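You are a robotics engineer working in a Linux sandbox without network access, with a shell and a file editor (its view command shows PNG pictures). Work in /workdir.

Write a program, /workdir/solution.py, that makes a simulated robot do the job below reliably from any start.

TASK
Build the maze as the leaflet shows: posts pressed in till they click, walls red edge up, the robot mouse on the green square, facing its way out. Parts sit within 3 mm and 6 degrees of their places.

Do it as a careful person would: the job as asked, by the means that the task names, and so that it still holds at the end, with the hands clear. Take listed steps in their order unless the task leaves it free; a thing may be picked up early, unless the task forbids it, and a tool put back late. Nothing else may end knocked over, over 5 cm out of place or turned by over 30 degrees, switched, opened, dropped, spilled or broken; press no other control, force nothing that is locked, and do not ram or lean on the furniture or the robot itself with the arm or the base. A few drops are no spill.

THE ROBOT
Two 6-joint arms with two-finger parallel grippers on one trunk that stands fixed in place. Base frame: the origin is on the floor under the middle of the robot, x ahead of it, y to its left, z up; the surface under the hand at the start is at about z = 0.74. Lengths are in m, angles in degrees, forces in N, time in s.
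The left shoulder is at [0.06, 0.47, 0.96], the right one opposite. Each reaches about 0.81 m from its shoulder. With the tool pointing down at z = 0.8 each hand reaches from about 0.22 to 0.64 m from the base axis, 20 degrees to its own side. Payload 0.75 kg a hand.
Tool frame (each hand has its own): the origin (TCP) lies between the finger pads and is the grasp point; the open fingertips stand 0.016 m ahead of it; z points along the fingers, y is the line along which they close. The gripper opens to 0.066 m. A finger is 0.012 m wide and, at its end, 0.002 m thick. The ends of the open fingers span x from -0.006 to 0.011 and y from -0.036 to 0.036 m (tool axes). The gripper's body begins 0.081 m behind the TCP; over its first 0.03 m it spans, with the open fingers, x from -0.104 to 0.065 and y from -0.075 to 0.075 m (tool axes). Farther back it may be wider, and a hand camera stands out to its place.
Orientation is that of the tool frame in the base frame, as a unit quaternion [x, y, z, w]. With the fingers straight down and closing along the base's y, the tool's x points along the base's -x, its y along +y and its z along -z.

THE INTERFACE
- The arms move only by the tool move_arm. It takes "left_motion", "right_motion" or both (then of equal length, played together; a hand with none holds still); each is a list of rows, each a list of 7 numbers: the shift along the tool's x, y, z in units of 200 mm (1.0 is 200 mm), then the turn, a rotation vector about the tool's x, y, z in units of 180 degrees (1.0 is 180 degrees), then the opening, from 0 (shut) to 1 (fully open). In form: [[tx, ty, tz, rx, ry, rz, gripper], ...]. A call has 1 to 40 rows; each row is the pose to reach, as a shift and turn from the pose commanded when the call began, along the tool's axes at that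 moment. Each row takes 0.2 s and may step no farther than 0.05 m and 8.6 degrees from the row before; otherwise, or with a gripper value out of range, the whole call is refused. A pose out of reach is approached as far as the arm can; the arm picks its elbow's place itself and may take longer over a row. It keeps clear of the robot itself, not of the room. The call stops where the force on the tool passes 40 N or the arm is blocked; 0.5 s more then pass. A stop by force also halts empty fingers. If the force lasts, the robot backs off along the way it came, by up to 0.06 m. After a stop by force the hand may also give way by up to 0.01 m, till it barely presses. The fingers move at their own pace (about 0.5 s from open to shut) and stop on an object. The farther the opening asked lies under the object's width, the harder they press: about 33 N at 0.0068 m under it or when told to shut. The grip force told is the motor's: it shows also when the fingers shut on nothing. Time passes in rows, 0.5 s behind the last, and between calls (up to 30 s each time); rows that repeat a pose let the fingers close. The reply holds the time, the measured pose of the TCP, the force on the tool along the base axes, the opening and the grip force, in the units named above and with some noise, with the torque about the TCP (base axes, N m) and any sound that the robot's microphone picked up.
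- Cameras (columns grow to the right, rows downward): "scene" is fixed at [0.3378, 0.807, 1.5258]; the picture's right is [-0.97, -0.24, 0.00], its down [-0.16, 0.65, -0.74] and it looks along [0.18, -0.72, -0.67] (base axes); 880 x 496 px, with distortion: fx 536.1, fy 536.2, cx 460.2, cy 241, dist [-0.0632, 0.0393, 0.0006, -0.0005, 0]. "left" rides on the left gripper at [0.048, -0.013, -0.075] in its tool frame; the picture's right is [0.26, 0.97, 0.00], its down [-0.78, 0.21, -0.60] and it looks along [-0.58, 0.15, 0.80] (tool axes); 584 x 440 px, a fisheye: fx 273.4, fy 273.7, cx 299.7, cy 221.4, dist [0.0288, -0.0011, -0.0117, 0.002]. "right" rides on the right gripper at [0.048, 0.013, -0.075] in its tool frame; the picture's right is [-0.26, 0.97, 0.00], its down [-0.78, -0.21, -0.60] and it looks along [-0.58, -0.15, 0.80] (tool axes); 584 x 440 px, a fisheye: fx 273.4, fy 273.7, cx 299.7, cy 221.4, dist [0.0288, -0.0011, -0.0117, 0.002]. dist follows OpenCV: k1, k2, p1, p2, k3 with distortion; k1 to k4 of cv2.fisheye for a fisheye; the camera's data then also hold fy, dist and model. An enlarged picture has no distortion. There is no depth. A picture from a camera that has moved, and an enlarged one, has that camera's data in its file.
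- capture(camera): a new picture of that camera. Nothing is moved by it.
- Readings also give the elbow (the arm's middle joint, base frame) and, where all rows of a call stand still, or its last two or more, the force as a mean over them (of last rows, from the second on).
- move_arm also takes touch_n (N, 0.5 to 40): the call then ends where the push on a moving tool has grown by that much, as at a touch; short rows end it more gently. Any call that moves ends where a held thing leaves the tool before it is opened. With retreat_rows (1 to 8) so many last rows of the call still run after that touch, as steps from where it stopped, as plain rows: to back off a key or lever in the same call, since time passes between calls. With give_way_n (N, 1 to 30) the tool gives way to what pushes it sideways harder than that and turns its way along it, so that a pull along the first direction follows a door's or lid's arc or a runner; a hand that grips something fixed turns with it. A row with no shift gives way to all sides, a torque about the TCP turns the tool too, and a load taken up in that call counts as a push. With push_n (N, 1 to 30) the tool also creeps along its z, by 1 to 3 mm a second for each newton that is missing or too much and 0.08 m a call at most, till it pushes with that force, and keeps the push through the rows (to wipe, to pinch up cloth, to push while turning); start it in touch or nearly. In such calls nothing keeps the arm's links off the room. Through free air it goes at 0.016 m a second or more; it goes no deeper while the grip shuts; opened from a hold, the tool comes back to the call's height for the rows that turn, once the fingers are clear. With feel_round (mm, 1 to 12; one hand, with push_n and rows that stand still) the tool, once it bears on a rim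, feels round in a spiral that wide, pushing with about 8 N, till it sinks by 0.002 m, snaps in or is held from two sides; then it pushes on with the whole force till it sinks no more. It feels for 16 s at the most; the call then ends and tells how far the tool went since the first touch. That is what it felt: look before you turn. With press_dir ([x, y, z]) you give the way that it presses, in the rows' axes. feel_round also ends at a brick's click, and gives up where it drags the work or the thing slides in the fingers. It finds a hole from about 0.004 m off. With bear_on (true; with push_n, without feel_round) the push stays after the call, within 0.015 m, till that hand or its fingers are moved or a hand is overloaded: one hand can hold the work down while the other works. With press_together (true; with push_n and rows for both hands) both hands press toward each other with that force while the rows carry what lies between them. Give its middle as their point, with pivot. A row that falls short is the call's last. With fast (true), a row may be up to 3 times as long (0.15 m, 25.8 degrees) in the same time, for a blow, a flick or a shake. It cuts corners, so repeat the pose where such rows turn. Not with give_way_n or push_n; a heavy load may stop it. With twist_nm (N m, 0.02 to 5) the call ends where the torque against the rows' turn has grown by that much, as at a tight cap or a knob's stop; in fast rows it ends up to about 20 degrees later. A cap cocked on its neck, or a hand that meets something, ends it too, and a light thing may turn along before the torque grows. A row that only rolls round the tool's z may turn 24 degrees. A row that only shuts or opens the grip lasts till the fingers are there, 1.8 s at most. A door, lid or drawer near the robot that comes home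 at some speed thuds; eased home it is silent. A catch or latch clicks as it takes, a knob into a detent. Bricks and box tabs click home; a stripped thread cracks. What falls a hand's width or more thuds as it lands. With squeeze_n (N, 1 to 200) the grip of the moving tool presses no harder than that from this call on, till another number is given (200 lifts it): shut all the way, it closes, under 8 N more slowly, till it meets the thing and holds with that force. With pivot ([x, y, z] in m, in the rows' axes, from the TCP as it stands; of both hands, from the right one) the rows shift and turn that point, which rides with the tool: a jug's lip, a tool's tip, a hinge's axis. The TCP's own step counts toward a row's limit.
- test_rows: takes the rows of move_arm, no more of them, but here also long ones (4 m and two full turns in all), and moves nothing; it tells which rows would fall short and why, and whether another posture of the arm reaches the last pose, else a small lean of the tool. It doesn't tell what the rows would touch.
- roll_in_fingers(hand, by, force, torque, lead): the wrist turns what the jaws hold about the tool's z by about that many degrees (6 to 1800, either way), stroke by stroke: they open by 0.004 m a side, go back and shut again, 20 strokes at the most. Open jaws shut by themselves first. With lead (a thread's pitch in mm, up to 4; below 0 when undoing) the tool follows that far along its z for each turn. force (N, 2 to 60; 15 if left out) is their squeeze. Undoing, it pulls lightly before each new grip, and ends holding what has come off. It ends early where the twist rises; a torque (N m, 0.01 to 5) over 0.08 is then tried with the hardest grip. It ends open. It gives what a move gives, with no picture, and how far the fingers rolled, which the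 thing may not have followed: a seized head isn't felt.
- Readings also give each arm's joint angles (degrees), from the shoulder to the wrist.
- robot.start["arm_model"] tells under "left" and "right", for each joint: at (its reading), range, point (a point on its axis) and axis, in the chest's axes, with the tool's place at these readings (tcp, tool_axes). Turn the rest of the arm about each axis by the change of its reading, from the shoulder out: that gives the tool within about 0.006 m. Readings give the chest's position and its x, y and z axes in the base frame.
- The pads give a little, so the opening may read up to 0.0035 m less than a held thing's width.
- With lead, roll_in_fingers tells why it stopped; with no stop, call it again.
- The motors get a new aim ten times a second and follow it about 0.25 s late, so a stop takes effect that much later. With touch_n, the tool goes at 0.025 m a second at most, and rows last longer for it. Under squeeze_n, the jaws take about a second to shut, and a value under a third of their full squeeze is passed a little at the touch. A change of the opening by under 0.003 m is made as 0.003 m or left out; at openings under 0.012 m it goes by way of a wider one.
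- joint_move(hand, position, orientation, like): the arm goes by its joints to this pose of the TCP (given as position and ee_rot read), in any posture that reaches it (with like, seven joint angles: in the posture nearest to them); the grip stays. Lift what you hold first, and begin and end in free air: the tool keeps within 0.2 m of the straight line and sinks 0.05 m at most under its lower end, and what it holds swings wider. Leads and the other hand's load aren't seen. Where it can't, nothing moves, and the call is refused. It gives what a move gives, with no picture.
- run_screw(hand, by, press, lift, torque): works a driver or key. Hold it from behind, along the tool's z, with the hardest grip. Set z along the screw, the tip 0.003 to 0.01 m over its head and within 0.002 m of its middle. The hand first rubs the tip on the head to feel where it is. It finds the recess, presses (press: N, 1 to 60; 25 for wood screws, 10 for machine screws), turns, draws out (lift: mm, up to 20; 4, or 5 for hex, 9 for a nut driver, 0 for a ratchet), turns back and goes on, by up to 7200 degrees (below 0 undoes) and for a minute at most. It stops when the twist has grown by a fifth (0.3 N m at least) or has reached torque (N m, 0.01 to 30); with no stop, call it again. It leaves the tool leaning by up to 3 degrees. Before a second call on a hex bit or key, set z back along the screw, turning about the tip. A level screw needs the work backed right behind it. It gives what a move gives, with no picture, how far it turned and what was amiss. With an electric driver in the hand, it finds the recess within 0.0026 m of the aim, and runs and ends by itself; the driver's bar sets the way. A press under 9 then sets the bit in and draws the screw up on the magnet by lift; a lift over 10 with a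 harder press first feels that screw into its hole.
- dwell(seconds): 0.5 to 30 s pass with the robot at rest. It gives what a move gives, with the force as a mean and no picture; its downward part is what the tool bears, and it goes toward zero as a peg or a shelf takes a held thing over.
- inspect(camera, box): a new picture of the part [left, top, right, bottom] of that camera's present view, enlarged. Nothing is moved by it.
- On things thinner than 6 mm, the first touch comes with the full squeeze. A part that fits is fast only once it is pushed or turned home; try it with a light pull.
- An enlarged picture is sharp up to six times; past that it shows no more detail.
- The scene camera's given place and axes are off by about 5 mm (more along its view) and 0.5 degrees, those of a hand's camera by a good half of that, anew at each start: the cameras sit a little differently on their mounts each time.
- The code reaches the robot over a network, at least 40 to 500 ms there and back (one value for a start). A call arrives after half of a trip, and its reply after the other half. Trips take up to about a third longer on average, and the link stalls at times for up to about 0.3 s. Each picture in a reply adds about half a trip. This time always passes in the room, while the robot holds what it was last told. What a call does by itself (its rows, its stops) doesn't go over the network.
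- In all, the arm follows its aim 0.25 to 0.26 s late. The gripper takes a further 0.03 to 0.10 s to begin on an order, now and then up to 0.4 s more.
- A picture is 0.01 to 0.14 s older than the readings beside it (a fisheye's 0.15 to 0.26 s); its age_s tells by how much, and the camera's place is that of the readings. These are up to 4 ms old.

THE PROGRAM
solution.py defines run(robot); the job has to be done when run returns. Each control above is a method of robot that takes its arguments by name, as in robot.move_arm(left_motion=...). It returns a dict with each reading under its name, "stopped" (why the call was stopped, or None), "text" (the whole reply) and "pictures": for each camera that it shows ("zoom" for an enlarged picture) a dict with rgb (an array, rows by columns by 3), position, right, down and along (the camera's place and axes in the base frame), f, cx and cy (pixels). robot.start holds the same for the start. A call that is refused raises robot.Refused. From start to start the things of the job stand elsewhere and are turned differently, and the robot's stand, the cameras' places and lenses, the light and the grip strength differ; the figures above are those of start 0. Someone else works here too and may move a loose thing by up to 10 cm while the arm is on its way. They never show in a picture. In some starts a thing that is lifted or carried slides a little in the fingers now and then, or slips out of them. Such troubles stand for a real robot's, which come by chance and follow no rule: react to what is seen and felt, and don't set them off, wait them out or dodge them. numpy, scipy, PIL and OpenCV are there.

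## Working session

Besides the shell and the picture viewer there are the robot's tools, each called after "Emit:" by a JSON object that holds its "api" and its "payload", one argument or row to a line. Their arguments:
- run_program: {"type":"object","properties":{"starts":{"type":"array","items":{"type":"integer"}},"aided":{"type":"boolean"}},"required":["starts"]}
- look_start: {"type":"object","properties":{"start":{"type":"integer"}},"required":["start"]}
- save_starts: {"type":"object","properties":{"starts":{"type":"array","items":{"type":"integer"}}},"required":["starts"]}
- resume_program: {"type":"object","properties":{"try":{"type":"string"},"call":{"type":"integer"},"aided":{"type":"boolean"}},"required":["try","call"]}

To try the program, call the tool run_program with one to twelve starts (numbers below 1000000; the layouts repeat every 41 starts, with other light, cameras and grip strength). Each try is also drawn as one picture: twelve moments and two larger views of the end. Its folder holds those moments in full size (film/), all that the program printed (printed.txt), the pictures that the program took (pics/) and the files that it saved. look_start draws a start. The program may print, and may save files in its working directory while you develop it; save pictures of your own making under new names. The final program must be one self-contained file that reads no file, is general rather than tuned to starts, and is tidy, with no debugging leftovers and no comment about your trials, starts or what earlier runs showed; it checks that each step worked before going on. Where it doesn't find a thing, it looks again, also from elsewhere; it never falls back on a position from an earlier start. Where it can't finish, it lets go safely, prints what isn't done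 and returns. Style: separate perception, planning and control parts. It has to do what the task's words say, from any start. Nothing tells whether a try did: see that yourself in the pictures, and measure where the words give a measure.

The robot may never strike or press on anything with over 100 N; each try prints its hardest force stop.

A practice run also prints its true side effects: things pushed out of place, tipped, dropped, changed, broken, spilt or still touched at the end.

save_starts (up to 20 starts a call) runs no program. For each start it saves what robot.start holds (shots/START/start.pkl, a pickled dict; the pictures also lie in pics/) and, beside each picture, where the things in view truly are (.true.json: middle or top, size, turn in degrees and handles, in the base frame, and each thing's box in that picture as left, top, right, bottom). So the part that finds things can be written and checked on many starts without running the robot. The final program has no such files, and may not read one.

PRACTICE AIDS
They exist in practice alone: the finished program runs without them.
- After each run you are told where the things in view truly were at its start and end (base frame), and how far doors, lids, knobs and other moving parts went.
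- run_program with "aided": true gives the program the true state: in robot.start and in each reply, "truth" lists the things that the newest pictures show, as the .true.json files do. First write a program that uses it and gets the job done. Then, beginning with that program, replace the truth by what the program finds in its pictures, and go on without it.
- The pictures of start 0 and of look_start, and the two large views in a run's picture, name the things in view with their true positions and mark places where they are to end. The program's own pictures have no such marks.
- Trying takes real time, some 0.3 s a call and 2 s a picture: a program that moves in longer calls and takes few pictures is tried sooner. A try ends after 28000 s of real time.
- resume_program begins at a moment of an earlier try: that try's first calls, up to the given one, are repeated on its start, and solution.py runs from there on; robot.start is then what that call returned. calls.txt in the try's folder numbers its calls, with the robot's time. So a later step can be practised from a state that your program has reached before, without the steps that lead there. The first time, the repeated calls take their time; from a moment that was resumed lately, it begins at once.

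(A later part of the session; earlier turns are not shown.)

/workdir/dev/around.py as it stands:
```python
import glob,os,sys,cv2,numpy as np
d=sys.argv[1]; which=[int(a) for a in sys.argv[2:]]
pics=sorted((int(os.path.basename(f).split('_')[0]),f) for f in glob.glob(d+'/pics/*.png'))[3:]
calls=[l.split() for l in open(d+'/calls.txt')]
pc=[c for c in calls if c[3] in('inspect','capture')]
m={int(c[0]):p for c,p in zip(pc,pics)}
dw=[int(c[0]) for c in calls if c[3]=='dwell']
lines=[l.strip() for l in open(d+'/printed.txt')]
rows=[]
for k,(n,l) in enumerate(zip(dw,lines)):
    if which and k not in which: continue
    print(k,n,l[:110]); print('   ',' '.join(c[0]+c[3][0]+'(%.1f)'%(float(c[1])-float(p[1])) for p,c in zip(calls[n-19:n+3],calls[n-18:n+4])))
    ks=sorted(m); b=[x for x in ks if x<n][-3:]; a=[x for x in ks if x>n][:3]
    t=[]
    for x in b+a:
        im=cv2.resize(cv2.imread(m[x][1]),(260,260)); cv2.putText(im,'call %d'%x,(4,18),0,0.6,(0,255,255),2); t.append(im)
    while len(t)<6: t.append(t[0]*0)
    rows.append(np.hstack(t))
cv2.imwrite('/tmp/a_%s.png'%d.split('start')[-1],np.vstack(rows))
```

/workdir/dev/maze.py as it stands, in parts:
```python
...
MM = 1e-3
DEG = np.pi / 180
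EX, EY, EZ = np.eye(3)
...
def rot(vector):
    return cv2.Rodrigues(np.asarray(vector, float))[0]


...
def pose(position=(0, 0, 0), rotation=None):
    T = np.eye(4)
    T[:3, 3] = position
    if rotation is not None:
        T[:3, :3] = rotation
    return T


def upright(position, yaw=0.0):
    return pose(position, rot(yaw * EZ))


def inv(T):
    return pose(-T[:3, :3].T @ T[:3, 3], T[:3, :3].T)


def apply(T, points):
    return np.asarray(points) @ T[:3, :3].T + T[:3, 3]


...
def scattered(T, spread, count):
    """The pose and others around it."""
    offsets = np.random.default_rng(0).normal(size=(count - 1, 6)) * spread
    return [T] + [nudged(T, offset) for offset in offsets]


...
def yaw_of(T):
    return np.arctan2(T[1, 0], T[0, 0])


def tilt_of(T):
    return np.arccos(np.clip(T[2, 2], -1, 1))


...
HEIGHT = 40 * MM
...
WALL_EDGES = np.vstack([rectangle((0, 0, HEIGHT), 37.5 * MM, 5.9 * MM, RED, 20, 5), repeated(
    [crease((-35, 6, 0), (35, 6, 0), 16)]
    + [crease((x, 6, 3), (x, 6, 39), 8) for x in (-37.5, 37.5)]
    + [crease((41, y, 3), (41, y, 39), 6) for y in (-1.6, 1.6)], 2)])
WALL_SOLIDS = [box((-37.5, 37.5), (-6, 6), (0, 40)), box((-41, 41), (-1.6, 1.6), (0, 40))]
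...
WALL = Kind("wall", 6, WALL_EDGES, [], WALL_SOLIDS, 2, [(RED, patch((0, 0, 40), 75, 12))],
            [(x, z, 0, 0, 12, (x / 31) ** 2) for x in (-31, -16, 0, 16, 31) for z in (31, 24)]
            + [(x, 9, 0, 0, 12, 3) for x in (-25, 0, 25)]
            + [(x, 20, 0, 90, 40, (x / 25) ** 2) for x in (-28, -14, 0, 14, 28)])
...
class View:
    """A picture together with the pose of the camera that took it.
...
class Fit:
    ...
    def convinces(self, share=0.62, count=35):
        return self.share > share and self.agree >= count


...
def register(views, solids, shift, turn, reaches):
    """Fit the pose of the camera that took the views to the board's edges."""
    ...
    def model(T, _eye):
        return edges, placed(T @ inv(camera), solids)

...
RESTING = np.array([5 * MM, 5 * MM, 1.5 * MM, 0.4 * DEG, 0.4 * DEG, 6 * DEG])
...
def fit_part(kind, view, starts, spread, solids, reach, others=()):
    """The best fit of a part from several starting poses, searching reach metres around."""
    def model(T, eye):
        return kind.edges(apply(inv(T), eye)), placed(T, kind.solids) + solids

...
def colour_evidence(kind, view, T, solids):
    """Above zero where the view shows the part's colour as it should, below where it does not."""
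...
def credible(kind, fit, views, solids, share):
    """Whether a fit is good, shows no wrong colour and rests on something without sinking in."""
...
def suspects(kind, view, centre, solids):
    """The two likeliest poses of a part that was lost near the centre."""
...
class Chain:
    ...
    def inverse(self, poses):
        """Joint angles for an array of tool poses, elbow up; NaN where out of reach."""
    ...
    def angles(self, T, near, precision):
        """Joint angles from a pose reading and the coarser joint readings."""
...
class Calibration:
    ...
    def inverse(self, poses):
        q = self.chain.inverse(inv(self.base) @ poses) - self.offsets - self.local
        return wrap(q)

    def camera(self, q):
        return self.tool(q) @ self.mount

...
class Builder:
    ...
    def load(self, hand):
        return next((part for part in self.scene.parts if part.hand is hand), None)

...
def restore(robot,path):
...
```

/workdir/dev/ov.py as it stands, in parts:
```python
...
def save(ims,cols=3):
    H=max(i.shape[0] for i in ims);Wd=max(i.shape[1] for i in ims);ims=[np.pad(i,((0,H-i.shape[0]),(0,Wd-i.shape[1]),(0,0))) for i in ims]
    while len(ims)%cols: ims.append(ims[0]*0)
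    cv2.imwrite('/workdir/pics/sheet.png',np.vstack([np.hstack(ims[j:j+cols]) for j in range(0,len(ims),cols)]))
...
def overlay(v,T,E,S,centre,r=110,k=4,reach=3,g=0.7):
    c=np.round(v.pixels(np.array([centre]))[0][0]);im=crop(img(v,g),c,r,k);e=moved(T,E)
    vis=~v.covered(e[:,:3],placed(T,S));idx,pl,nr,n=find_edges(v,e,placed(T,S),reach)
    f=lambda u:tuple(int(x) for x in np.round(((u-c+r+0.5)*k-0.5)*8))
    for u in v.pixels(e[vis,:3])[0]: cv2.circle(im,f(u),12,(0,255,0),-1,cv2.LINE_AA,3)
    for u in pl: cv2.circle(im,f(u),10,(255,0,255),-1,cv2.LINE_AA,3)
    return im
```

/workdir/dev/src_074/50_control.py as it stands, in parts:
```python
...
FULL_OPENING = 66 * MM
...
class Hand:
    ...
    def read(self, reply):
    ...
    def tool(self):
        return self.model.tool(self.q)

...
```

```bash
cd /workdir && cat src/25_finders.py | grep -v "# dbg"
```

```text
# How far a part may be from where it is expected, as shift and turn.
RESTING = np.array([5 * MM, 5 * MM, 1.5 * MM, 0.4 * DEG, 0.4 * DEG, 6 * DEG])
HELD = np.array([4 * MM, 1 * MM, 4 * MM, 2 * DEG, 10 * DEG, 2 * DEG])
ASKEW = np.repeat([3 * MM, 3 * DEG], 3)
FLUSH = np.array([1 * MM, 1 * MM, 1 * MM, 1 * DEG, 1 * DEG, 0.5 * DEG])
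TUMBLED = np.repeat([6 * MM, 10 * DEG], 3)


def fit_part(kind, view, starts, spread, solids, reach, others=()):
    """The best fit of a part from several starting poses, searching reach metres around."""
    def model(T, eye):
        return kind.edges(apply(inv(T), eye)), placed(T, kind.solids) + solids

    eye, middle = view.eye, apply(starts[0], kind.middle)
    between = np.linspace(eye, middle, 30)
    solids = [solid for solid in solids if solid.heights(between).max(1).min() < 60 * MM]
    scale = view.lens.focal[0] / np.linalg.norm(eye - middle)
    reaches = [int(np.clip(share * reach * scale, 3, 24)) for share in (1, 0.5, 0.25, 0.1)]
    best = None
    for start in starts:
        best = better(best, fit_edges([view, *others], start, model, spread, reaches))
        if best.convinces(0.85):
            break
    return best


def refit_part(kind, view, expected, spread, solids, pinch=None):
    """Fit a part near where it is expected, and search wider while the fit is poor.

    A fit from a wider search has to be clearly better, and to lie between the fingers if they pinch it.
    """
    about = pose(apply(expected, kind.middle) if pinch is None else pinch)
    searches = [[T @ inv(about) @ expected for T in scattered(about, size * spread, count)]
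                for size, count in ((0.3, 8), (1, 24), (2.5, 60))]
    axes = [axis for axis in expected[:3, :3].T if np.linalg.norm(axis * spread[:3]) > 0.7 * spread[:3].max()]
    searches.append([pose(way * shift * axis) @ expected for shift in np.arange(5, 41, 5) * MM
                     for way in (1, -1) for axis in axes])
    best = None
    for starts in searches:
        fit = fit_part(kind, view, starts, spread, solids, 4 * MM)
        held = pinch is None or kind.hull.at(fit.pose).heights(pinch).max() < 2 * MM
        if not best or held and fit.score > best.score * (1.05 + apart(fit.pose, best.pose)[0] / (100 * MM)):
            best = fit
        if best.convinces(0.8):
            break
    return best


def held_part(kind, view, guesses):
    """The fit of a part in the tool frame: it may have slid or swung between the pads."""
    return better(*(refit_part(kind, view, guess, HELD, [], PINCH) for guess in guesses))


def flush_post(view, held):
    """Refine the pose of a post pinched across its flats.

    The pads tell its roll better than the picture does, in which it also looks a little too near.
    """
    held = rolled(held, 0.0)[0]
    fit = fit_part(POST, view.at(inv(held) @ view.pose), [np.eye(4)], FLUSH, [], 1.5 * MM)
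    return pose(0.7 * MM * unit(held[:3, 3] - view.eye)) @ held @ fit.pose


def held_in_both(kind, own, side, guesses, solids):
    """The fit of a part in a hand to that hand's own view and one from the side."""
    starts = [T for guess in guesses for T in scattered(guess, 0.5 * ASKEW, 6)]
    fit = fit_part(kind, side, starts, ASKEW, solids, 7 * MM, [own])
    return fit_part(kind, side, scattered(fit.pose, 0.2 * ASKEW, 4), ASKEW, solids, 3 * MM, [own])


def rolled(held, width):
    """The poses of a post in the tool frame if it has rolled till it is so wide between the pads."""
    flat = wrap(np.arctan2(held[1, 1], held[1, 0]), 90 * DEG)
    turn = max(np.arcsin(min(width / (19.8 * MM), 1)) - 45 * DEG, 0)
    return [held @ upright((0, 0, 0), flat + way * turn) for way in (1, -1)]


def standing_parts(kind, count, view, centre, solids):
    """Poses of upright parts of a kind around the centre that the solids do not account for."""
    yaws = np.arange(0, 360 // len(kind.twins), 5 if kind is WALL else 15) * DEG
    mark = kind.pattern[0][1].mean(0)
    centre = np.r_[centre[:2], 0.0 if kind.pegged else TABLE]
    pattern = [(colour, points - mark * [1, 1, 0]) for colour, points in kind.pattern]
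    poses, failures = [], 0
    for match in colour_matches(view, centre, 0.25, 1.5 * MM, pattern, yaws):
        spot = apply(match, mark[2] * EZ)
        behind = spot + 12 * MM * unit(spot - view.eye)
        if view.covered(behind[None], solids)[0] or distances(spot[None], solids, 10 * MM)[0] < 5 * MM:
            continue
        turns = [0] if kind is WALL else yaws
        starts = [T @ upright((0, 0, 0), turn) @ pose(-mark * [1, 1, 0])
                  for T in scattered(match, RESTING * [1, 1, 0, 0, 0, 0], max(24 // len(turns), 5)) for turn in turns]
        fit = fit_part(kind, view, starts, RESTING, solids, 5 * MM)
        fit = fit_part(kind, view, scattered(fit.pose, 0.3 * RESTING, 4), RESTING, solids, 3 * MM)
        if fit.convinces(0.72, 55) and shows(view, kind.pattern, fit.pose) > 0.25:
            poses.append(upright(np.r_[fit.pose[:2, 3], centre[2]], yaw_of(fit.pose)))
            solids = solids + placed(poses[-1], kind.solids)
        else:
            failures += 1
        if failures > 4 or len(poses) == count:
            break
    return poses


class Outlines:
    """A kind's edges as they look from every side, for finding a part that lies anyhow.

    They are matched against small maps of the picture, one for each direction of an edge.
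    """

    CELL, SIZE, MARGIN, WAYS, SAMPLES = 2 * MM, 96, 24, 8, 48
    FULL, UNKNOWN = 5, 2

    def __init__(self, kind):
        self.kind, turns, cells, weights = kind, [], [], []
        sector = 2 * np.pi / len(kind.twins)
        for up in np.arange(-84, 90, 12) * DEG:
            for around in np.linspace(0, sector, 1 + int(sector * np.cos(up) / (12 * DEG)), endpoint=False):
                axes = facing(-np.r_[np.cos(up) * np.cos(around), np.cos(up) * np.sin(around), np.sin(up)])
                places, angles, length = self._sketch(axes)
                for spin in np.arange(0, 360, 10) * DEG:
                    x, y = (np.round(places @ rot(spin * EZ)[:2, :2].T / self.CELL).astype(int) + self.MARGIN).T
                    way = np.round((angles + spin) / np.pi * self.WAYS).astype(int) % self.WAYS
                    turns.append(rot(spin * EZ) @ axes.T)
                    cells.append((way * self.SIZE + y) * self.SIZE + x)
                    weights.append(length ** 0.3)
        self.turns, self.cells, self.weights = np.array(turns), np.array(cells), np.array(weights)

    def _sketch(self, axes, distance=0.26):
        """Evenly spread samples of the edges seen along the axes' z, and how long those edges are."""
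        eye = self.kind.middle - distance * axes[:, 2]
        edges = self.kind.edges(eye)
        edges = moved(inv(pose(eye, axes)), edges[~hidden(edges[:, :3], eye, self.kind.solids)])
        edges = edges[np.abs(edges[:, 5]) < 0.93]
        places, angles = distance * edges[:, :2] / edges[:, 2:3], np.arctan2(edges[:, 4], edges[:, 3])
        keys = np.round(np.c_[places / (4 * MM), angles % np.pi / (45 * DEG)])
        index = np.sort(np.unique(keys, axis=0, return_index=True)[1])
        chosen = index[np.linspace(0, len(index) - 1, self.SAMPLES).astype(int)]
        return places[chosen], angles[chosen], len(index)

    def _maps(self, view, tile, solids):
        """How well the picture, laid on the tile, shows an edge of each direction near each cell."""
        offsets = (np.arange(3 * self.SIZE) - 1 - 1.5 * self.SIZE) * self.CELL / 3
        points = apply(tile, np.stack(np.meshgrid(offsets, offsets, [0.0]), -1).reshape(-1, 3))
        uv, inside = view.pixels(points)
        image = cv2.GaussianBlur(view.sample(uv.reshape(len(offsets), -1, 2)), (0, 0), 0.7)
        gx, gy = (cv2.Sobel(image, -1, *order, scale=0.25) for order in ((1, 0), (0, 1)))
        behind = points.reshape(len(offsets), -1, 3)[1::3, 1::3].reshape(-1, 3)
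        behind = behind + 0.4 * (behind - view.eye)
        known = view.covered(behind, solids).reshape(self.SIZE, -1) | ~inside.reshape(len(offsets), -1)[1::3, 1::3]
        known = cv2.dilate(known.astype(np.uint8), np.ones((3, 3)))
        fresh = cv2.resize(1 - known, image.shape[:2], interpolation=cv2.INTER_NEAREST)
        strength, maps = np.sqrt((gx ** 2 + gy ** 2).sum(2)) + 1e-3, []
        for angle in np.arange(self.WAYS) * np.pi / self.WAYS:
            across = np.linalg.norm(gy * np.cos(angle) - gx * np.sin(angle), axis=2)
            answer = fresh * np.tanh(np.maximum(across - 4, 0) / 20) * (across / strength) ** 8
            answer = np.round(self.FULL * cv2.dilate(answer, np.ones((7, 7)))[1::3, 1::3])
            maps.append(np.maximum(answer, self.UNKNOWN * known))
        return np.array(maps, np.uint8)

    def matches(self, view, point, solids):
        """The best poses of a part near the point, with their scores."""
        tile = pose(point, facing(point - view.eye))
        maps, span = self._maps(view, tile, solids), self.SIZE - 2 * self.MARGIN
        if (maps > self.UNKNOWN).any(0).sum() < 150:
            return []
        windows = np.lib.stride_tricks.sliding_window_view(np.append(maps, maps[0]), span * self.SIZE)
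        sums = np.array([windows[cells].sum(0, np.uint8).reshape(span, -1)[:, :span] for cells in self.cells])
        sums = sums.reshape(len(sums), -1)
        scores = (sums.max(1) / self.SAMPLES - self.UNKNOWN) * self.weights
        result = []
        for n in scores.argsort()[::-1][:60]:
            y, x = (np.array(divmod(sums[n].argmax(), span)) - span / 2) * self.CELL
            result.append((scores[n], tile @ pose((x, y, 0), self.turns[n]) @ pose(-self.kind.middle)))
        return result


outlines = functools.lru_cache(maxsize=None)(Outlines)


def on_board(T):
    return (np.abs(T[:2, 3]) < [141 * MM, 186 * MM]).all()


def floor_under(points, solids):
    """The height of the table, the racks or the maze floor at the points."""
    return np.where(distances(points * [1, 1, 0] - 3 * MM * EZ, solids, 1 * MM) < 0, 0.0, TABLE)


def grounded(kind, T, eye, solids):
    """The pose moved along the line of sight until the part touches the floor or sits in a hole."""
    points, ray = apply(T, kind.points), apply(T, kind.middle) - eye
    height = points[:, 2].min() - floor_under(points.mean(0, keepdims=True), solids)[0]
    if kind.pegged and tilt_of(T) < 10 * DEG:
        height = T[2, 3]
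    return pose(-ray * height / ray[2]) @ T


def levelled(kind, T):
    """The pose with its most level side made quite level."""
    normal = max((T @ kind.twins)[:, :3, :3].transpose(0, 2, 1).reshape(-1, 3), key=lambda axis: abs(axis[2]))
    lean = np.cross(normal * np.sign(normal[2]), EZ)
    return turned_about(T, apply(T, kind.middle), unit(lean) * np.arcsin(np.linalg.norm(lean)))


def colour_evidence(kind, view, T, solids):
    """Above zero where the view shows the part's colour as it should, below where it does not."""
    colour, points = kind.pattern[0]
    rise = unit(apply(inv(T), view.eye) - points.mean(0))[2]
    points = apply(T, points)
    uv, inside = view.pixels(points)
    inside &= ~view.covered(points, solids)
    if rise < kind.glimpse or inside.mean() < 0.3:
        return 0.0
    return tint(view.sample(uv[None, inside]), colour).mean() - 0.2


def fallen_parts(kind, view, centre, solids):
    """Fits of what may be a part that lies anyhow around the centre."""
    eye, standing = view.eye, [solid for solid in solids if solid.high[2] > 1 * MM]
    offsets = range(-160, 161, 80)
    tiles = np.array([(x, y, 5) for x in offsets for y in offsets]) * MM + centre * [1, 1, 0]
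    tiles = tiles[view.pixels(tiles)[1] & (np.linalg.norm(tiles - eye, axis=1) < 1.7 * eye[2])]
    matches = [match for tile in tiles for match in outlines(kind).matches(view, tile, standing)]
    starts = []
    for _, T in sorted(matches, key=lambda match: -match[0]):
        T = grounded(kind, T, eye, solids)
        near = [other for other in starts if kind.between(T, other) < 15 * MM]
        fresh = all(apart(kind.like(T, other), other)[1] > 20 * DEG for other in near)
        if fresh and len(starts) < 40 and len(near) < 14:
            starts.append(T)
    starts += [grounded(kind, levelled(kind, T), eye, solids) for T in starts]
    fits = ranked(fit_part(kind, view, [T], TUMBLED, solids, 7 * MM) for T in starts)[:14]
    return [fit_part(kind, view, scattered(fit.pose, 0.4 * TUMBLED, 8), TUMBLED, solids, 4 * MM) for fit in fits]


def credible(kind, fit, views, solids, share):
    """Whether a fit is good, shows no wrong colour and rests on something without sinking in."""
    points, doubt = np.vstack([kind.middle, kind.points]), 4 * MM / len(views)
    gaps = distances(apply(fit.pose, points), solids, 20 * MM)
    depths = -gaps[(points[:, 2] > -1 * MM) | (tilt_of(fit.pose) > 15 * DEG)]
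    buried = (depths[0] > 1.5 * MM or depths.max() > 2 * MM + 2 * doubt
              or (depths > 1.5 * MM + doubt).mean() > 0.08)
    evidence = sum(colour_evidence(kind, view, fit.pose, solids) for view in views)
    return (fit.convinces(share - 0.12 * bool(kind.contours), 40) and evidence > -0.12
            and not buried and gaps.min() < 3 * doubt)


def suspects(kind, view, centre, solids):
    """The two likeliest poses of a part that was lost near the centre."""
    poses = standing_parts(kind, 1, view, centre, solids)
    for fit in ranked(fallen_parts(kind, view, centre, solids)):
        if credible(kind, fit, [view], solids, 0.64) and all(kind.between(fit.pose, T) > 25 * MM for T in poses):
            poses.append(fit.pose)
    return poses[:2]


def pin_down(kind, views, T, solids):
    """The fit of a part near T to views from several sides, and how sure it is which end is up."""
    def fitted(starts, spread):
        fit = fit_part(kind, views[-1], starts, spread, solids, 7 * MM, views[:-1])
        return fit_part(kind, views[-1], scattered(fit.pose, 0.3 * spread, 8), spread, solids, 3 * MM, views[:-1])

    def either_end(T):
        flat = grounded(kind, levelled(kind, T), eye, solids)
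        resting = fitted(scattered(flat, RESTING * [0.6, 0.6, 0, 0, 0, 1], 8), RESTING * [1, 1, 0.3, 1, 1, 1])
        leaning = fitted([T], TUMBLED)
        return resting if resting.score > 0.8 * leaning.score else leaning

    eye = views[0].eye
    ray = unit(apply(T, kind.middle) - eye)
    guesses = [T, grounded(kind, levelled(kind, T), eye, solids)]
    fit = fitted([pose(shift * MM * ray) @ guess for shift in (0, -6, 6, -12, 12, -20) for guess in guesses], TUMBLED)
    if not fit.convinces(0.75):
        fit = better(fit, fitted(scattered(fit.pose, TUMBLED, 30), TUMBLED))
    fits = [either_end(fit.pose), either_end(fit.pose @ pose(HEIGHT * EZ, rot(np.pi * EX)))]
    scores = [fit.share + sum(colour_evidence(kind, view, fit.pose, solids) for view in views) for fit in fits]
    return fits[np.argmax(scores)], np.ptp(scores)


class Part:
    """One part of the kit, as last seen; certain once it has been seen there from two sides."""

    def __init__(self, kind):
        self.kind, self.pose, self.missing, self.certain = kind, None, True, False
        self.hand, self.held, self.width = None, None, 0.0
        self.clicked, self.jostled, self.misgrasps = False, False, []

    def solids(self):
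        if self.missing:
            return []
        return placed(self.hand.tool @ self.held if self.hand else self.pose, self.kind.solids)

    def lose(self):
        if self.hand:
            self.pose = self.hand.tool @ self.held
        self.hand, self.missing = None, True


class Scene:
    """What is known of the table."""

    def __init__(self):
        self.parts = [Part(kind) for kind in KINDS for _ in range(kind.count)]
        leaflet = [(x + 0.45 * z, y, z) for x in (0.18, 0.3) for y in (-0.19, 0.19) for z in (TABLE, 0.26)]
        self.fixtures = RIM_SOLIDS + [box((-900, 900), (-900, 900), (-100, -12)),
                                      box((-150, 150), (-205, 205), (-12, 0)), Solid(leaflet)]

    def solids(self, without=None):
        return self.fixtures + [solid for part in self.parts if part is not without for solid in part.solids()]

    def missing(self):
        return [part for part in self.parts if part.missing]

    def enter(self, part, T):
        """Note where a part is; one that stands on its peg off the board stands in a rack."""
        if part.kind.pegged and tilt_of(T) < 5 * DEG and not on_board(T):
            self.fixtures.append(box((-28, 28), (-28, 28), (-12, 0)).at(upright(T[:3, 3] * [1, 1, 0], yaw_of(T))))
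        part.pose, part.missing = T, False

    def discover(self, view, centre):
        """Take in the parts not seen before that stand in the view."""
        for kind in KINDS:
            unseen = [part for part in self.parts if part.kind is kind and part.pose is None]
            poses = standing_parts(kind, len(unseen), view, centre, self.solids()) if unseen else []
            for part, T in zip(unseen, poses):
                self.enter(part, T)

    def recheck(self, view, parts):
        """Lose those of the parts that the view shows to be gone."""
        for part in parts:
            if not part.missing and not part.hand and view.pixels(part.pose[None, :3, 3])[1][0]:
                starts = scattered(part.pose, 0.5 * RESTING, 8)
                fit = fit_part(part.kind, view, starts, RESTING, self.solids(part), 4 * MM)
                if fit.seen > 60 and fit.share < 0.45:
                    part.lose()
```

```bash
cd /workdir && cat dev/hooks.py; sed -n '/^WALL_SOLIDS/,/^BEACON_SOLIDS/p' src/10_kit.py; grep -n "class Fit" -A32 src/20_vision.py; grep -n "wall from\|^post\|^wall\|STEP\|state" runs/075_start34/trace.txt | head -60
```

```text
import pickle, os, time
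np.set_printoptions(suppress=True,precision=2,linewidth=200)
_S={'f':None,'n':0,'pic':0,'t':None,'clock':0}
def trace(*a):
    if _S['t'] is None: return
    print(f"[{_S['n']} p{_S['pic']}]",*[f'{x:.2f}' if isinstance(x,float) else x for x in a],file=_S['t'],flush=True)
def keep(name,obj):
    if _S['f']: pickle.dump(('keep',name,obj),_S['f']);_S['f'].flush()
def vdump(v):
    return dict(pic=v.pic,pose=v.pose,blinds=[b.corners for b in v.blinds])
_vi=View.__init__
def _vi2(s,p): _vi(s,p);s.pic=p.get('n')
View.__init__=_vi2
class Log:
    def __init__(s,robot):
        s.r=robot;s.start=robot.start;s.Refused=robot.Refused;_S['f']=open('log.pkl','wb');_S['t']=open('trace.txt','w');s.put('start',{},robot.start)
    def put(s,name,kw,r):
        d=dict(r)
        for k,v in d.get('pictures',{}).items():
            if name!='start': _S['pic']+=1
            v['n']=_S['pic']
        if 'pictures' in d: d['pictures']={k:{a:b for a,b in v.items() if a!='rgb'} for k,v in d['pictures'].items()}
        pickle.dump((name,kw,d),_S['f']);_S['f'].flush()
        if 'truth' in r: s.truth=r['truth']
        if name!='start':
            ex=[l for l in r.get('text','').split('\n') if not l.startswith(('clock','left_','right_','chest','left joints','right joints')) and 'times; it has' not in l and l.strip()]
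            if name in('capture',): ex=[]
            if ex or r.get('stopped'): trace('TEXT',name,r.get('stopped'),ex)
    def __getattr__(s,name):
        def f(**kw):
            slip=False
            if name=='move_arm' and _S.get('slip') is not None:
                key=list(kw)[0];rows=kw[key]
                if rows[0][6]==0 and len(rows)>=4:
                    k=int(_S['slip']*(len(rows)-1));_S['slip']=None;slip=True
                    rows=(rows+rows[-1:]*3)[:min(k+3,40)];kw={key:[r[:6]+[0.9 if i in(k,k+1) else 0] for i,r in enumerate(rows)]}
            r=getattr(s.r,name)(**kw)
            if slip: r['stopped']='(test) the held thing left the tool'
            _S['n']+=1;s.put(name,kw,r);return r
        return f
def loadlog(d):
    out=[]
    with open(d+'/log.pkl','rb') as f:
        while True:
            try: out.append(pickle.load(f))
            except EOFError: return out
def picfiles(d):
    import glob
    return [None]+[f for f in sorted(glob.glob(d+'/pics/*.png'),key=lambda f:int(f.split('/')[-1].split('_')[0])) if not f.split('/')[-1].startswith('000_')]
def loadview(d,n,T=None,blinds=()):
    import json
    f=picfiles(d)[n];p=json.load(open(f[:-4]+'.json'));p['rgb']=cv2.imread(f)[:,:,::-1].copy();p['n']=n;v=View(p)
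    if T is not None: v.pose=T
    v.blinds=[Solid(b) for b in blinds]
    return v
def stash(name,hands,extra=None):
    out={}
    for h in hands:
        d={k:v for k,v in h.__dict__.items() if k not in('robot','reply','chain','model','friction','lens')}
        m=dict(h.model.__dict__);m.pop('chain');m['sightings']=[(q,f.__dict__) for q,f in m['sightings']]
        out[h.name]=(d,h.chain.__dict__,m,h.friction.__dict__,h.lens.__dict__)
    pickle.dump((out,extra),open(f'/workdir/dev/state_{name}.pkl','wb'));print('stash',name,'at call',_S['n'])
def unstash(name,robot):
    out,extra=pickle.load(open(f'/workdir/dev/state_{name}.pkl','rb'));hs=[]
    def mk(c,d): o=c.__new__(c);o.__dict__.update(d);return o
    for n in('left','right'):
        d,c,m,f,l=out[n];h=mk(Hand,d);h.robot=robot;h.chain=mk(Chain,c);h.friction=mk(Friction,f);h.lens=mk(Lens,l)
        h.model=mk(Calibration,m);h.model.chain=h.chain;h.model.sightings=[(q,mk(Fit,f)) for q,f in m['sightings']];hs.append(h)
    return hs[0],hs[1],extra

def describe(h,T):
    q=h.model.inverse(T[None])[0]/DEG;z=T[:3,2]
    return f"{h.name[0]} lean {np.degrees(np.arctan2(-T[2,0],-T[2,2])):.0f} hd {np.degrees(np.arctan2(z[1],z[0])):.0f} roll {np.degrees(np.arcsin(T[2,1])):.0f} J2 {q[1]:.0f} J4 {q[3]:.0f} J5 {q[4]:.0f}"
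_NAMES={'post':'maze post','wall':'maze wall','beacon':'goal beacon','mouse':'robot mouse'}
def true_gap(robot,kind,T):
    c=[t for t in getattr(robot,'__dict__',{}).get('truth',[]) if t['name']==_NAMES[kind.name]]
    if not c: return ''
    m=apply(T,kind.middle)+[0.56,0,0.752];t=min(c,key=lambda t:np.linalg.norm(t['centre']-m))
    return f"TRUE d {np.round((t['centre']-m)/MM,1)} dyaw {wrap(t['yaw']*DEG+(kind.name=='mouse')*90*DEG-yaw_of(T),2*np.pi/len(kind.twins))/DEG:.1f} tilt {t['tilt']}/{tilt_of(T)/DEG:.1f}"
import io,copyreg
class _P(pickle.Pickler):
    def persistent_id(s,o):
        if isinstance(o,Log): return ('robot',)
        if isinstance(o,Kind): return ('kind',o.name)
        if isinstance(o,type) and globals().get(o.__name__) is o and o.__module__==Log.__module__: return ('class',o.__name__)
def checkpoint(b,tag):
    n=_S['n']+_S.get('base',0)
    with open(f'state_{n}.pkl','wb') as f: _P(f).dump((n,b))
    trace('CHECKPOINT',tag,n)
def restore(robot,path):
    class U(pickle.Unpickler):
        def persistent_load(s,p):
            if p[0]=='robot': return robot
            if p[0]=='kind': return next(k for k in KINDS if k.name==p[1])
            return globals()[p[1]]
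    n,b=U(open(path,'rb')).load();_S['base']=n
    for h in b.hands:
        h.shape=Shape(h.side)
        if not hasattr(h.friction,'offset'): h.friction=Friction(h.chain)
    return b
WALL_SOLIDS = [box((-37.5, 37.5), (-6, 6), (0, 40)), box((-41, 41), (-1.6, 1.6), (0, 40))]


def ring(radius, z, count):
    """Samples of a level circle, in millimetres."""
    return repeated([crease((radius, -1, z), (radius, 1, z), 1)], count)


def outline(corners, z, colour, spacing):
    """Samples of a level, anticlockwise polygon of one colour, in millimetres."""
    corners = np.array([(x, y, z) for x, y in corners]) * MM
    return np.vstack([line(a, b, unit(np.cross(EZ, b - a)), colour, int(np.linalg.norm(b - a) / (spacing * MM)))
                      for a, b in zip(corners, np.roll(corners, -1, 0))])


def mirrored(half):
    return half + [(x, -y) for x, y in half[::-1] if y]


class Contour:
    """The outline of a rounded solid, which depends on where the eye is."""

    def __init__(self, solid, colour):
        hull, rows, planes = ConvexHull(solid.corners), [], []
        for face, neighbours in enumerate(hull.neighbors):
            for corner, other in enumerate(neighbours):
                a, b = hull.points[np.delete(hull.simplices[face], corner)]
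                if face < other and not np.allclose(*hull.equations[[face, other]]):
                    count = 1 + int(np.linalg.norm(b - a) / (2 * MM))
                    rows.append(line(a, b, unit(hull.points.mean(0) - a), colour, count))
                    planes += [hull.equations[[face, other]]] * count
        self.rows, self.planes = np.vstack(rows), np.array(planes)

    def edges(self, eye):
        facing = self.planes @ np.r_[eye, 1] > 0
        return self.rows[facing[:, 0] != facing[:, 1]]


BEACON_SOLIDS = [turned((12, 0), (12, 30)), turned((3.45, 0), (3.45, -7), (2.5, -8.7), (1, -9.5)),
141:class Fit:
142-    """A pose from edges, with the number of samples that agree and were in sight."""
143-
144-    def __init__(self, T, agree, seen, information):
145-        self.pose, self.agree, self.seen, self.information = T, agree, seen, information
146-        self.share = agree / max(seen, 1)
147-        self.score = agree * self.share
148-
149-    def convinces(self, share=0.62, count=35):
150-        return self.share > share and self.agree >= count
151-
152-
153-def ranked(fits):
154-    return sorted(filter(None, fits), key=lambda fit: -fit.score)
155-
156-
157-def better(*fits):
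158-    return next(iter(ranked(fits)), None)
159-
160-
161-def fit_edges(views, start, model, spread, reaches):
162-    """Fit the pose of a thing to its edges in the views.
163-
164-    model(T, eye) gives the thing's edges in its own frame and the solids that
165-    may hide them; spread is the doubt about start, as shift and turn.
166-    """
167-    T, prior = start, np.diag(1 / np.asarray(spread, float) ** 2)
168-    for reach in reaches:
169-        matches, seen = [], 0
170-        for view in views:
171-            edges, solids = model(T, view.eye)
172-            index, places, normals, count = find_edges(view, moved(T, edges), solids, reach)
173-            matches.append((view, edges[index, :3], places, normals))
782:[712 p133] review wall from (0, 2) to (1, 2) 10 10 [0.11 0.06 0.08 0.22 0.09 0.1 ]
783:[712 p133] review wall from (1, 1) to (2, 1) 5 8 [ 1.83  0.15  0.17 -0.29 -0.06  0.43]
784:[712 p133] review wall from (1, 0) to (1, 1) 0 0 [ 0.41 -0.28 -0.13 -0.06  0.12  0.  ]
785:[712 p133] review wall from (2, 2) to (2, 3) 33 38 [-0.09  0.63 -1.3   0.11  0.21  0.36]
786:[712 p133] review wall from (2, 2) to (3, 2) 50 51 [ 1.11  1.15 -1.36 -0.29  0.1  -0.27]
787:[712 p133] review wall from (3, 1) to (3, 2) 64 70 [-0.22  0.87  0.37  0.36  0.17  0.  ]
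794:[716 p134] review wall from (0, 2) to (1, 2) 66 66 [ 0.77  0.1  -1.55  0.19 -0.04  0.09]
795:[716 p134] review wall from (1, 1) to (2, 1) 41 46 [ 0.35  1.04  0.85 -0.17  0.04  0.23]
796:[716 p134] review wall from (1, 0) to (1, 1) 0 0 [ 0.41 -0.28 -0.13 -0.06  0.12  0.  ]
797:[716 p134] review wall from (2, 2) to (2, 3) 53 56 [ 0.94 -1.71 -1.71  0.14  0.28 -0.38]
801:[718 p135] review wall from (1, 0) to (1, 1) 73 82 [ 0.45 -0.39 -0.66 -0.06  0.16 -0.  ]
```

```bash
cd /workdir && python3 dev/build.py dev && grep -n CHECKPOINT runs/075_start34/trace.txt | sed -n 18,30p; grep -n "class View" -A62 src/20_vision.py; sed -n '/^def find_edges/,/^class Fit/p' src/20_vision.py; sed -n '/^WALL_EDGES/,/^WALL_SOLIDS/p' src/10_kit.py; grep -n "^def crease" -A14 src/10_kit.py; grep -n "^def line" -A14 src/10_kit.py
```

```text
461:[428 p87] CHECKPOINT built 428
474:[440 p89] CHECKPOINT taken 440
498:[462 p92] CHECKPOINT built 462
510:[472 p94] CHECKPOINT taken 472
537:[497 p99] CHECKPOINT taken 497
559:[516 p101] CHECKPOINT built 516
572:[528 p103] CHECKPOINT taken 528
580:[535 p105] CHECKPOINT recovered 535
628:[581 p112] CHECKPOINT built 581
641:[592 p114] CHECKPOINT taken 592
664:[613 p117] CHECKPOINT built 613
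676:[623 p119] CHECKPOINT taken 623
699:[643 p121] CHECKPOINT built 643
29:class View:
30-    """A picture together with the pose of the camera that took it.
31-
32-    Blinds are solids that ride with the camera, given in its frame.
33-    """
34-
35-    def __init__(self, picture):
36-        self.lens = Lens(picture)
37-        self.image = picture["rgb"].astype(np.float32)
38-        axes = orthonormal([picture["right"], picture["down"], picture["along"]])
39-        self.told = pose(picture["position"], axes)
40-        self.pose = self.told
41-        self.blinds = []
42-
43-    @property
44-    def eye(self):
45-        return self.pose[:3, 3]
46-
47-    def at(self, T):
48-        """The same picture, with the camera's pose given in another frame."""
49-        view = copy.copy(self)
50-        view.pose = T
51-        return view
52-
53-    def pixels(self, points):
54-        """Where the points lie in the picture, and whether they are in it."""
55-        local = apply(inv(self.pose), points)
56-        uv = self.lens.project(local)
57-        size = np.array(self.image.shape[1::-1])
58-        inside = (local[:, 2] > 0.01) & (uv > 3).all(1) & (uv < size - 4).all(1)
59-        if self.lens.model == "fisheye":
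60-            inside &= np.linalg.norm(uv - self.lens.centre, axis=1) < 1.03 * self.lens.focal[0]
61-        return uv, inside
62-
63-    def covered(self, points, solids):
64-        """Which points are hidden by the solids or the blinds."""
65-        return hidden(points, self.eye, solids + placed(self.pose, self.blinds))
66-
67-    def sample(self, uv):
68-        """Colours at a two-dimensional array of pixel positions."""
69-        uv = np.clip(uv, -10, 5000).astype(np.float32)
70-        return cv2.remap(self.image, uv[..., 0], uv[..., 1], cv2.INTER_LINEAR, borderMode=cv2.BORDER_REPLICATE)
71-
72-    def plan(self, centre, half, step):
73-        """The picture laid on a level square: its colours and their points."""
74-        offsets = np.arange(-half, half, step)
75-        points = np.stack(np.meshgrid(offsets, offsets, [0.0], indexing="ij"), -1)[:, :, 0] + centre
76-        uv, inside = self.pixels(points.reshape(-1, 3))
77-        inside = inside.reshape(points.shape[:2])
78-        return self.sample(uv.reshape(*inside.shape, 2)) * inside[..., None], points
79-
80-
81-def tint(rgb, colour):
82-    """How much of the colour each pixel has, from 0 to 1, even under glare."""
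83-    r, g, b = np.moveaxis(rgb, -1, 0)
84-    excess = {RED: r - g - np.maximum(g - b, 0), GREEN: g - np.maximum(r, b),
85-              BLUE: b - np.maximum(r, g - 20), GOLD: 0.5 * (2 * g - r - b)}[colour]
86-    return np.tanh(np.maximum(excess, 0) / 60)
87-
88-
89-def hidden(points, eye, solids):
90-    """Which points lie behind one of the solids, seen from the eye."""
91-    result = np.zeros(len(points), bool)
def find_edges(view, edges, solids, reach):
    """Search across each visible edge sample for the step of its colour.

    Returns the samples' indices, the places and normals of the steps found,
    and how many samples were in sight.
    """
    uv, usable = view.pixels(edges[:, :3])
    index = np.flatnonzero(usable)
    index = index[~view.covered(edges[index, :3], solids)]
    if not len(index):
        return index, np.zeros((0, 2)), np.zeros((0, 2)), 0
    e, uv = edges[index], uv[index]
    along = unit(view.pixels(e[:, :3] + 1e-4 * e[:, 3:6])[0] - uv)
    inward = view.pixels(e[:, :3] + 1e-4 * e[:, 6:9])[0] - uv
    normal = along[:, ::-1] * [-1, 1]
    normal[(normal * inward).sum(1) < 0] *= -1
    steps = np.arange(-reach - 3, reach + 4)
    across = uv[:, None] + steps[:, None] * normal[:, None]
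    profile = sum(view.sample(across + s * along[:, None]) for s in (-1.2, 0, 1.2)) / 3
    slope = 0.7 * (profile[:, 3:-1] - profile[:, 1:-3]) + 0.3 * (profile[:, 4:] - profile[:, :-4])
    slope = np.where(e[:, 9:].any(1)[:, None], np.einsum("nkc,nc->nk", slope, e[:, 9:]), np.linalg.norm(slope, axis=2))
    before, here, after = slope[:, :-2], slope[:, 1:-1], slope[:, 2:]
    steps = steps[3:-3]
    score = here * ((here >= before) & (here > after)) * (1 - 0.5 * (steps / reach) ** 2)
    n, j = np.arange(len(e)), score.argmax(1)
    a, b, c = before[n, j], here[n, j], after[n, j]
    found = (score[n, j] > 0) & (b > 14)
    offset = steps[j] + 0.5 * (a - c) / np.minimum(a - 2 * b + c, -1e-6)
    return index[found], (uv + offset[:, None] * normal)[found], normal[found], len(e)


def edge_equations(view, points, places, normals, pivot):
    """Pixel misfits, and their change as the points shift and turn about pivot."""
    uv = view.pixels(points)[0]
    slope = np.stack([((view.pixels(points + 1e-5 * d)[0] - uv) * normals).sum(1) for d in np.eye(3)], 1) / 1e-5
    return ((uv - places) * normals).sum(1), np.hstack([slope, np.cross(points - pivot, slope)])


class Fit:
WALL_EDGES = np.vstack([rectangle((0, 0, HEIGHT), 37.5 * MM, 5.9 * MM, RED, 20, 5), repeated(
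    [crease((-35, 6, 0), (35, 6, 0), 16)]
    + [crease((x, 6, 3), (x, 6, 39), 8) for x in (-37.5, 37.5)]
    + [crease((41, y, 3), (41, y, 39), 6) for y in (-1.6, 1.6)], 2)])
WALL_SOLIDS = [box((-37.5, 37.5), (-6, 6), (0, 40)), box((-41, 41), (-1.6, 1.6), (0, 40))]
58:def crease(a, b, count):
59-    """Samples of an edge without a known colour, between points in millimetres."""
60-    return line(np.array(a) * MM, np.array(b) * MM, 0 * EX, ANY, count)
61-
62-
63-def repeated(rows, times):
64-    """The edges and their copies, turned evenly about the vertical."""
65-    return np.vstack([moved(upright((0, 0, 0), 2 * np.pi * k / times), np.vstack(rows)) for k in range(times)])
66-
67-
68-def socket(centre):
69-    c = centre + 0.1 * MM * EZ
70-    return np.vstack([rectangle(c, 6.6 * MM, 6.6 * MM, WHITE, 4, 4),
71-                      rectangle(c, 3.6 * MM, 3.6 * MM, WHITE, 3, 3, side=-1)])
72-
32:def line(a, b, inward, colour, count):
33-    """Edge samples, one a row: point, direction, way into the face, colour."""
34-    a, b = np.array(a, float), np.array(b, float)
35-    points = a + np.outer((np.arange(count) + 0.5) / count, b - a)
36-    return np.hstack([points, np.tile(np.r_[unit(b - a), inward, colour], (count, 1))])
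37-
38-
39-def rectangle(centre, hx, hy, colour, nx, ny, side=1):
40-    c, rows = np.array(centre, float), []
41-    for s in (-1, 1):
42-        rows.append(line(c + [-0.85 * hx, s * hy, 0], c + [0.85 * hx, s * hy, 0], -s * side * EY, colour, nx))
43-        rows.append(line(c + [s * hx, -0.85 * hy, 0], c + [s * hx, 0.85 * hy, 0], -s * side * EX, colour, ny))
44-    return np.vstack(rows)
45-
46-
```

```bash
cd /workdir && cat > dev/u1.py <<'EOF'
exec(open('/workdir/dev/ov.py').read())
import json
b=restore(None,'/workdir/runs/075_start34/state_516.pkl')
def V(n,hand='right',d='/workdir/runs/074_start34'):
    f=f'{d}/pics/{n:03d}_zoom.png';p=json.load(open(f[:-4]+'.json'));p['rgb']=cv2.imread(f)[:,:,::-1].copy();v=View(p)
    h=b.hands[hand=='right'];T=v.told@inv(h.model.told_mount)
    q=h.chain.inverse(T[None])[0];q=h.chain.angles(T,q,3*DEG);v.pose=h.model.camera(q);v.tool=h.model.tool(q)
    v.blinds=h.shape.solids(inv(v.pose)@v.tool,FULL_OPENING)[:2]
    fit=register([v],b.scene.solids(),1.5*MM,0.4*DEG,(8,5,3));
    if fit.convinces(0.5,40): v.pose=fit.pose
    print('view',n,fit.agree,fit.seen)
    return v
true=upright((0.651-0.56,-0.012,0),150*DEG)@pose(HEIGHT*EZ,rot(np.pi*EX))
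def show(tag,T,fit=None):
    print(tag,np.round(apply(T,WALL.middle)/MM,1),'yaw',round(yaw_of(T)/DEG),'tilt',round(tilt_of(T)/DEG),(fit.agree,fit.seen) if fit else '')
if __name__=='__main__':
    vs={n:V(n) for n in (640,642,657,660,662,664,666,720)}
    solids=b.scene.solids()
    show('true',true)
    ims=[]
    for n,v in vs.items():
        fit=fit_part(WALL,v,scattered(true,0.3*RESTING,6),RESTING,solids,4*MM);show(f'{n} from true',fit.pose,fit)
        print('   credible',credible(WALL,fit,[v],solids,0.64),colour_evidence(WALL,v,fit.pose,solids))
        ims.append(overlay(v,fit.pose,WALL_EDGES,WALL_SOLIDS,apply(true,WALL.middle),r=110,k=2))
        for T in suspects(WALL,v,np.array([0.09,0,0]),solids):
            f=fit_part(WALL,v,[T],RESTING,solids,2*MM);show('   suspect',T,f)
            ims.append(overlay(v,T,WALL_EDGES,WALL_SOLIDS,apply(true,WALL.middle),r=110,k=2))
    save(ims,4)
EOF
sed -n '/def picture/,/^$/p' src/50_control.py; python3 dev/u1.py
```

```text
    def picture(self, point=None, half=150):
        """A picture from this hand's camera, enlarged around the point if one is given."""
        if point is None:
            view = View(self.robot.capture(camera=self.name)["pictures"][self.name])
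        else:
            centre = self.lens.project(apply(inv(self.model.camera(self.q)), point)[None])[0]
            centre = np.clip(centre, half, self.picture_size - half)
            window = [int(v) for v in np.r_[centre - half, centre + half]]
            view = View(self.robot.inspect(camera=self.name, box=window)["pictures"]["zoom"])
        self.q = self.chain.angles(view.told @ inv(self.model.told_mount), self.q, 0.03 * DEG)
        view.pose = self.model.camera(self.q)
        view.blinds = self.shape.solids(inv(self.model.mount), self.width)[:2]
        return view
view 640 210 257
view 642 296 342
view 657 338 407
view 660 310 365
view 662 290 333
view 664 248 349
view 666 228 262
view 720 227 274
true [ 91. -12.  20.] yaw 150 tilt 180 
640 from true [ 89.7 -15.   19.2] yaw 156 tilt 180 (54, 54)
   credible True 0.0
   suspect [ 86.6 -16.7  22.6] yaw -25 tilt 179 (65, 70)
642 from true [ 87.9 -15.   20.1] yaw 155 tilt 180 (55, 60)
   credible True 0.0
   suspect [ 64.1 -33.   21.6] yaw -96 tilt 133 (51, 77)
657 from true [ 88.9 -15.4  19.9] yaw 155 tilt 180 (48, 54)
   credible True 0.0
   suspect [77.1  0.7 28.1] yaw -116 tilt 91 (43, 57)
   suspect [ 95.2 -10.6  11. ] yaw 152 tilt 69 (50, 60)
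660 from true [ 88.2 -15.1  20.2] yaw 155 tilt 180 (53, 59)
   credible True 0.0
   suspect [ 62.7 -33.9  23.2] yaw -100 tilt 133 (52, 77)
662 from true [ 87.5 -14.9  20.2] yaw 155 tilt 180 (56, 60)
   credible True 0.0
   suspect [ 82.7 -13.2  21.4] yaw 154 tilt 177 (54, 60)
   suspect [ 64.7 -42.3  21.1] yaw -88 tilt 133 (53, 82)
664 from true [ 89.8 -14.1  19.3] yaw 154 tilt 180 (58, 66)
   credible True 0.0
   suspect [ 88.3 -17.2  20.9] yaw -24 tilt 177 (79, 82)
666 from true [ 88.6 -15.2  20. ] yaw 155 tilt 180 (61, 61)
   credible True 0.0
   suspect [ 86.1 -14.8  21.4] yaw -26 tilt 179 (59, 60)
   suspect [ 76.8 -13.2  47.1] yaw -149 tilt 74 (44, 72)
720 from true [ 91.6 -12.6  20.7] yaw 162 tilt 180 (63, 71)
   credible True 0.0
   suspect [ 84.3 -13.5  24.9] yaw -19 tilt 177 (71, 74)
```

```bash
cd /workdir && python3 dev/around.py runs/074_start34 1 2 3 4 8 12; cp /tmp/a_34.png /tmp/cs.png
```

```text
1 671 wall from (2, 2) to (2, 3): the right hand has no good hold of the wall
    654j(1.2) 655m(4.7) 656i(0.4) 657m(10.7) 658j(1.1) 659m(5.2) 660i(0.3) 661m(8.9) 662i(0.4) 663m(1.4) 664m(1.3) 665m(1.1) 666m(1.1) 667m(1.1) 668m(1.1) 669m(1.5) 670m(1.5) 671d(1.8) 672m(1.3) 673m(1.2) 674m(1.5) 675m(13.0)
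2 703 wall from (2, 2) to (2, 3): the right hand has no good hold of the wall
    686j(1.1) 687m(5.1) 688i(0.4) 689m(9.7) 690j(1.1) 691m(5.2) 692i(0.3) 693m(8.3) 694i(0.4) 695m(1.5) 696m(1.2) 697m(1.1) 698m(1.0) 699m(1.1) 700m(1.1) 701m(1.4) 702m(1.5) 703d(1.8) 704m(1.3) 705m(1.3) 706m(1.5) 707m(5.8)
3 716 wall from (2, 2) to (2, 3): the right hand has no good hold of the wall
    699m(1.1) 700m(1.1) 701m(1.4) 702m(1.5) 703d(1.8) 704m(1.3) 705m(1.3) 706m(1.5) 707m(5.8) 708i(0.4) 709m(1.4) 710m(1.3) 711m(1.1) 712m(1.1) 713m(1.0) 714m(1.5) 715m(1.5) 716d(1.8) 717m(1.3) 718m(1.2) 719m(1.5) 720m(12.6)
4 752 wall from (2, 2) to (2, 3): the right hand has no good hold of the wall
    735m(5.1) 736i(0.3) 737m(9.9) 738j(1.1) 739m(3.5) 740i(0.3) 741m(4.2) 742i(0.4) 743m(9.3) 744i(0.3) 745m(1.4) 746m(1.2) 747m(1.2) 748m(1.1) 749m(1.1) 750m(1.5) 751m(1.4) 752d(1.9) 753m(1.2) 754m(1.3) 755m(1.7) 756m(6.1)
8 815 wall from (2, 2) to (2, 3): the right hand has no good hold of the wall
    798m(1.0) 799m(1.1) 800m(1.4) 801m(1.5) 802d(1.8) 803m(1.3) 804m(1.3) 805m(1.4) 806m(12.1) 807i(0.3) 808m(1.5) 809m(1.2) 810m(1.1) 811m(1.0) 812m(1.1) 813m(1.4) 814m(1.5) 815d(1.8) 816m(1.3) 817m(1.3) 818m(1.5) 819m(11.6)
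12 878 wall from (2, 2) to (2, 3): the right hand has no good hold of the wall
    861m(4.6) 862j(1.0) 863m(4.7) 864i(0.4) 865m(13.2) 866j(1.1) 867m(6.1) 868i(0.3) 869m(1.4) 870m(1.3) 871m(1.0) 872m(1.1) 873m(1.3) 874m(1.0) 875m(1.0) 876m(1.5) 877m(1.5) 878d(1.8) 879m(1.4) 880m(1.2) 881m(1.5) 882m(11.2)
```

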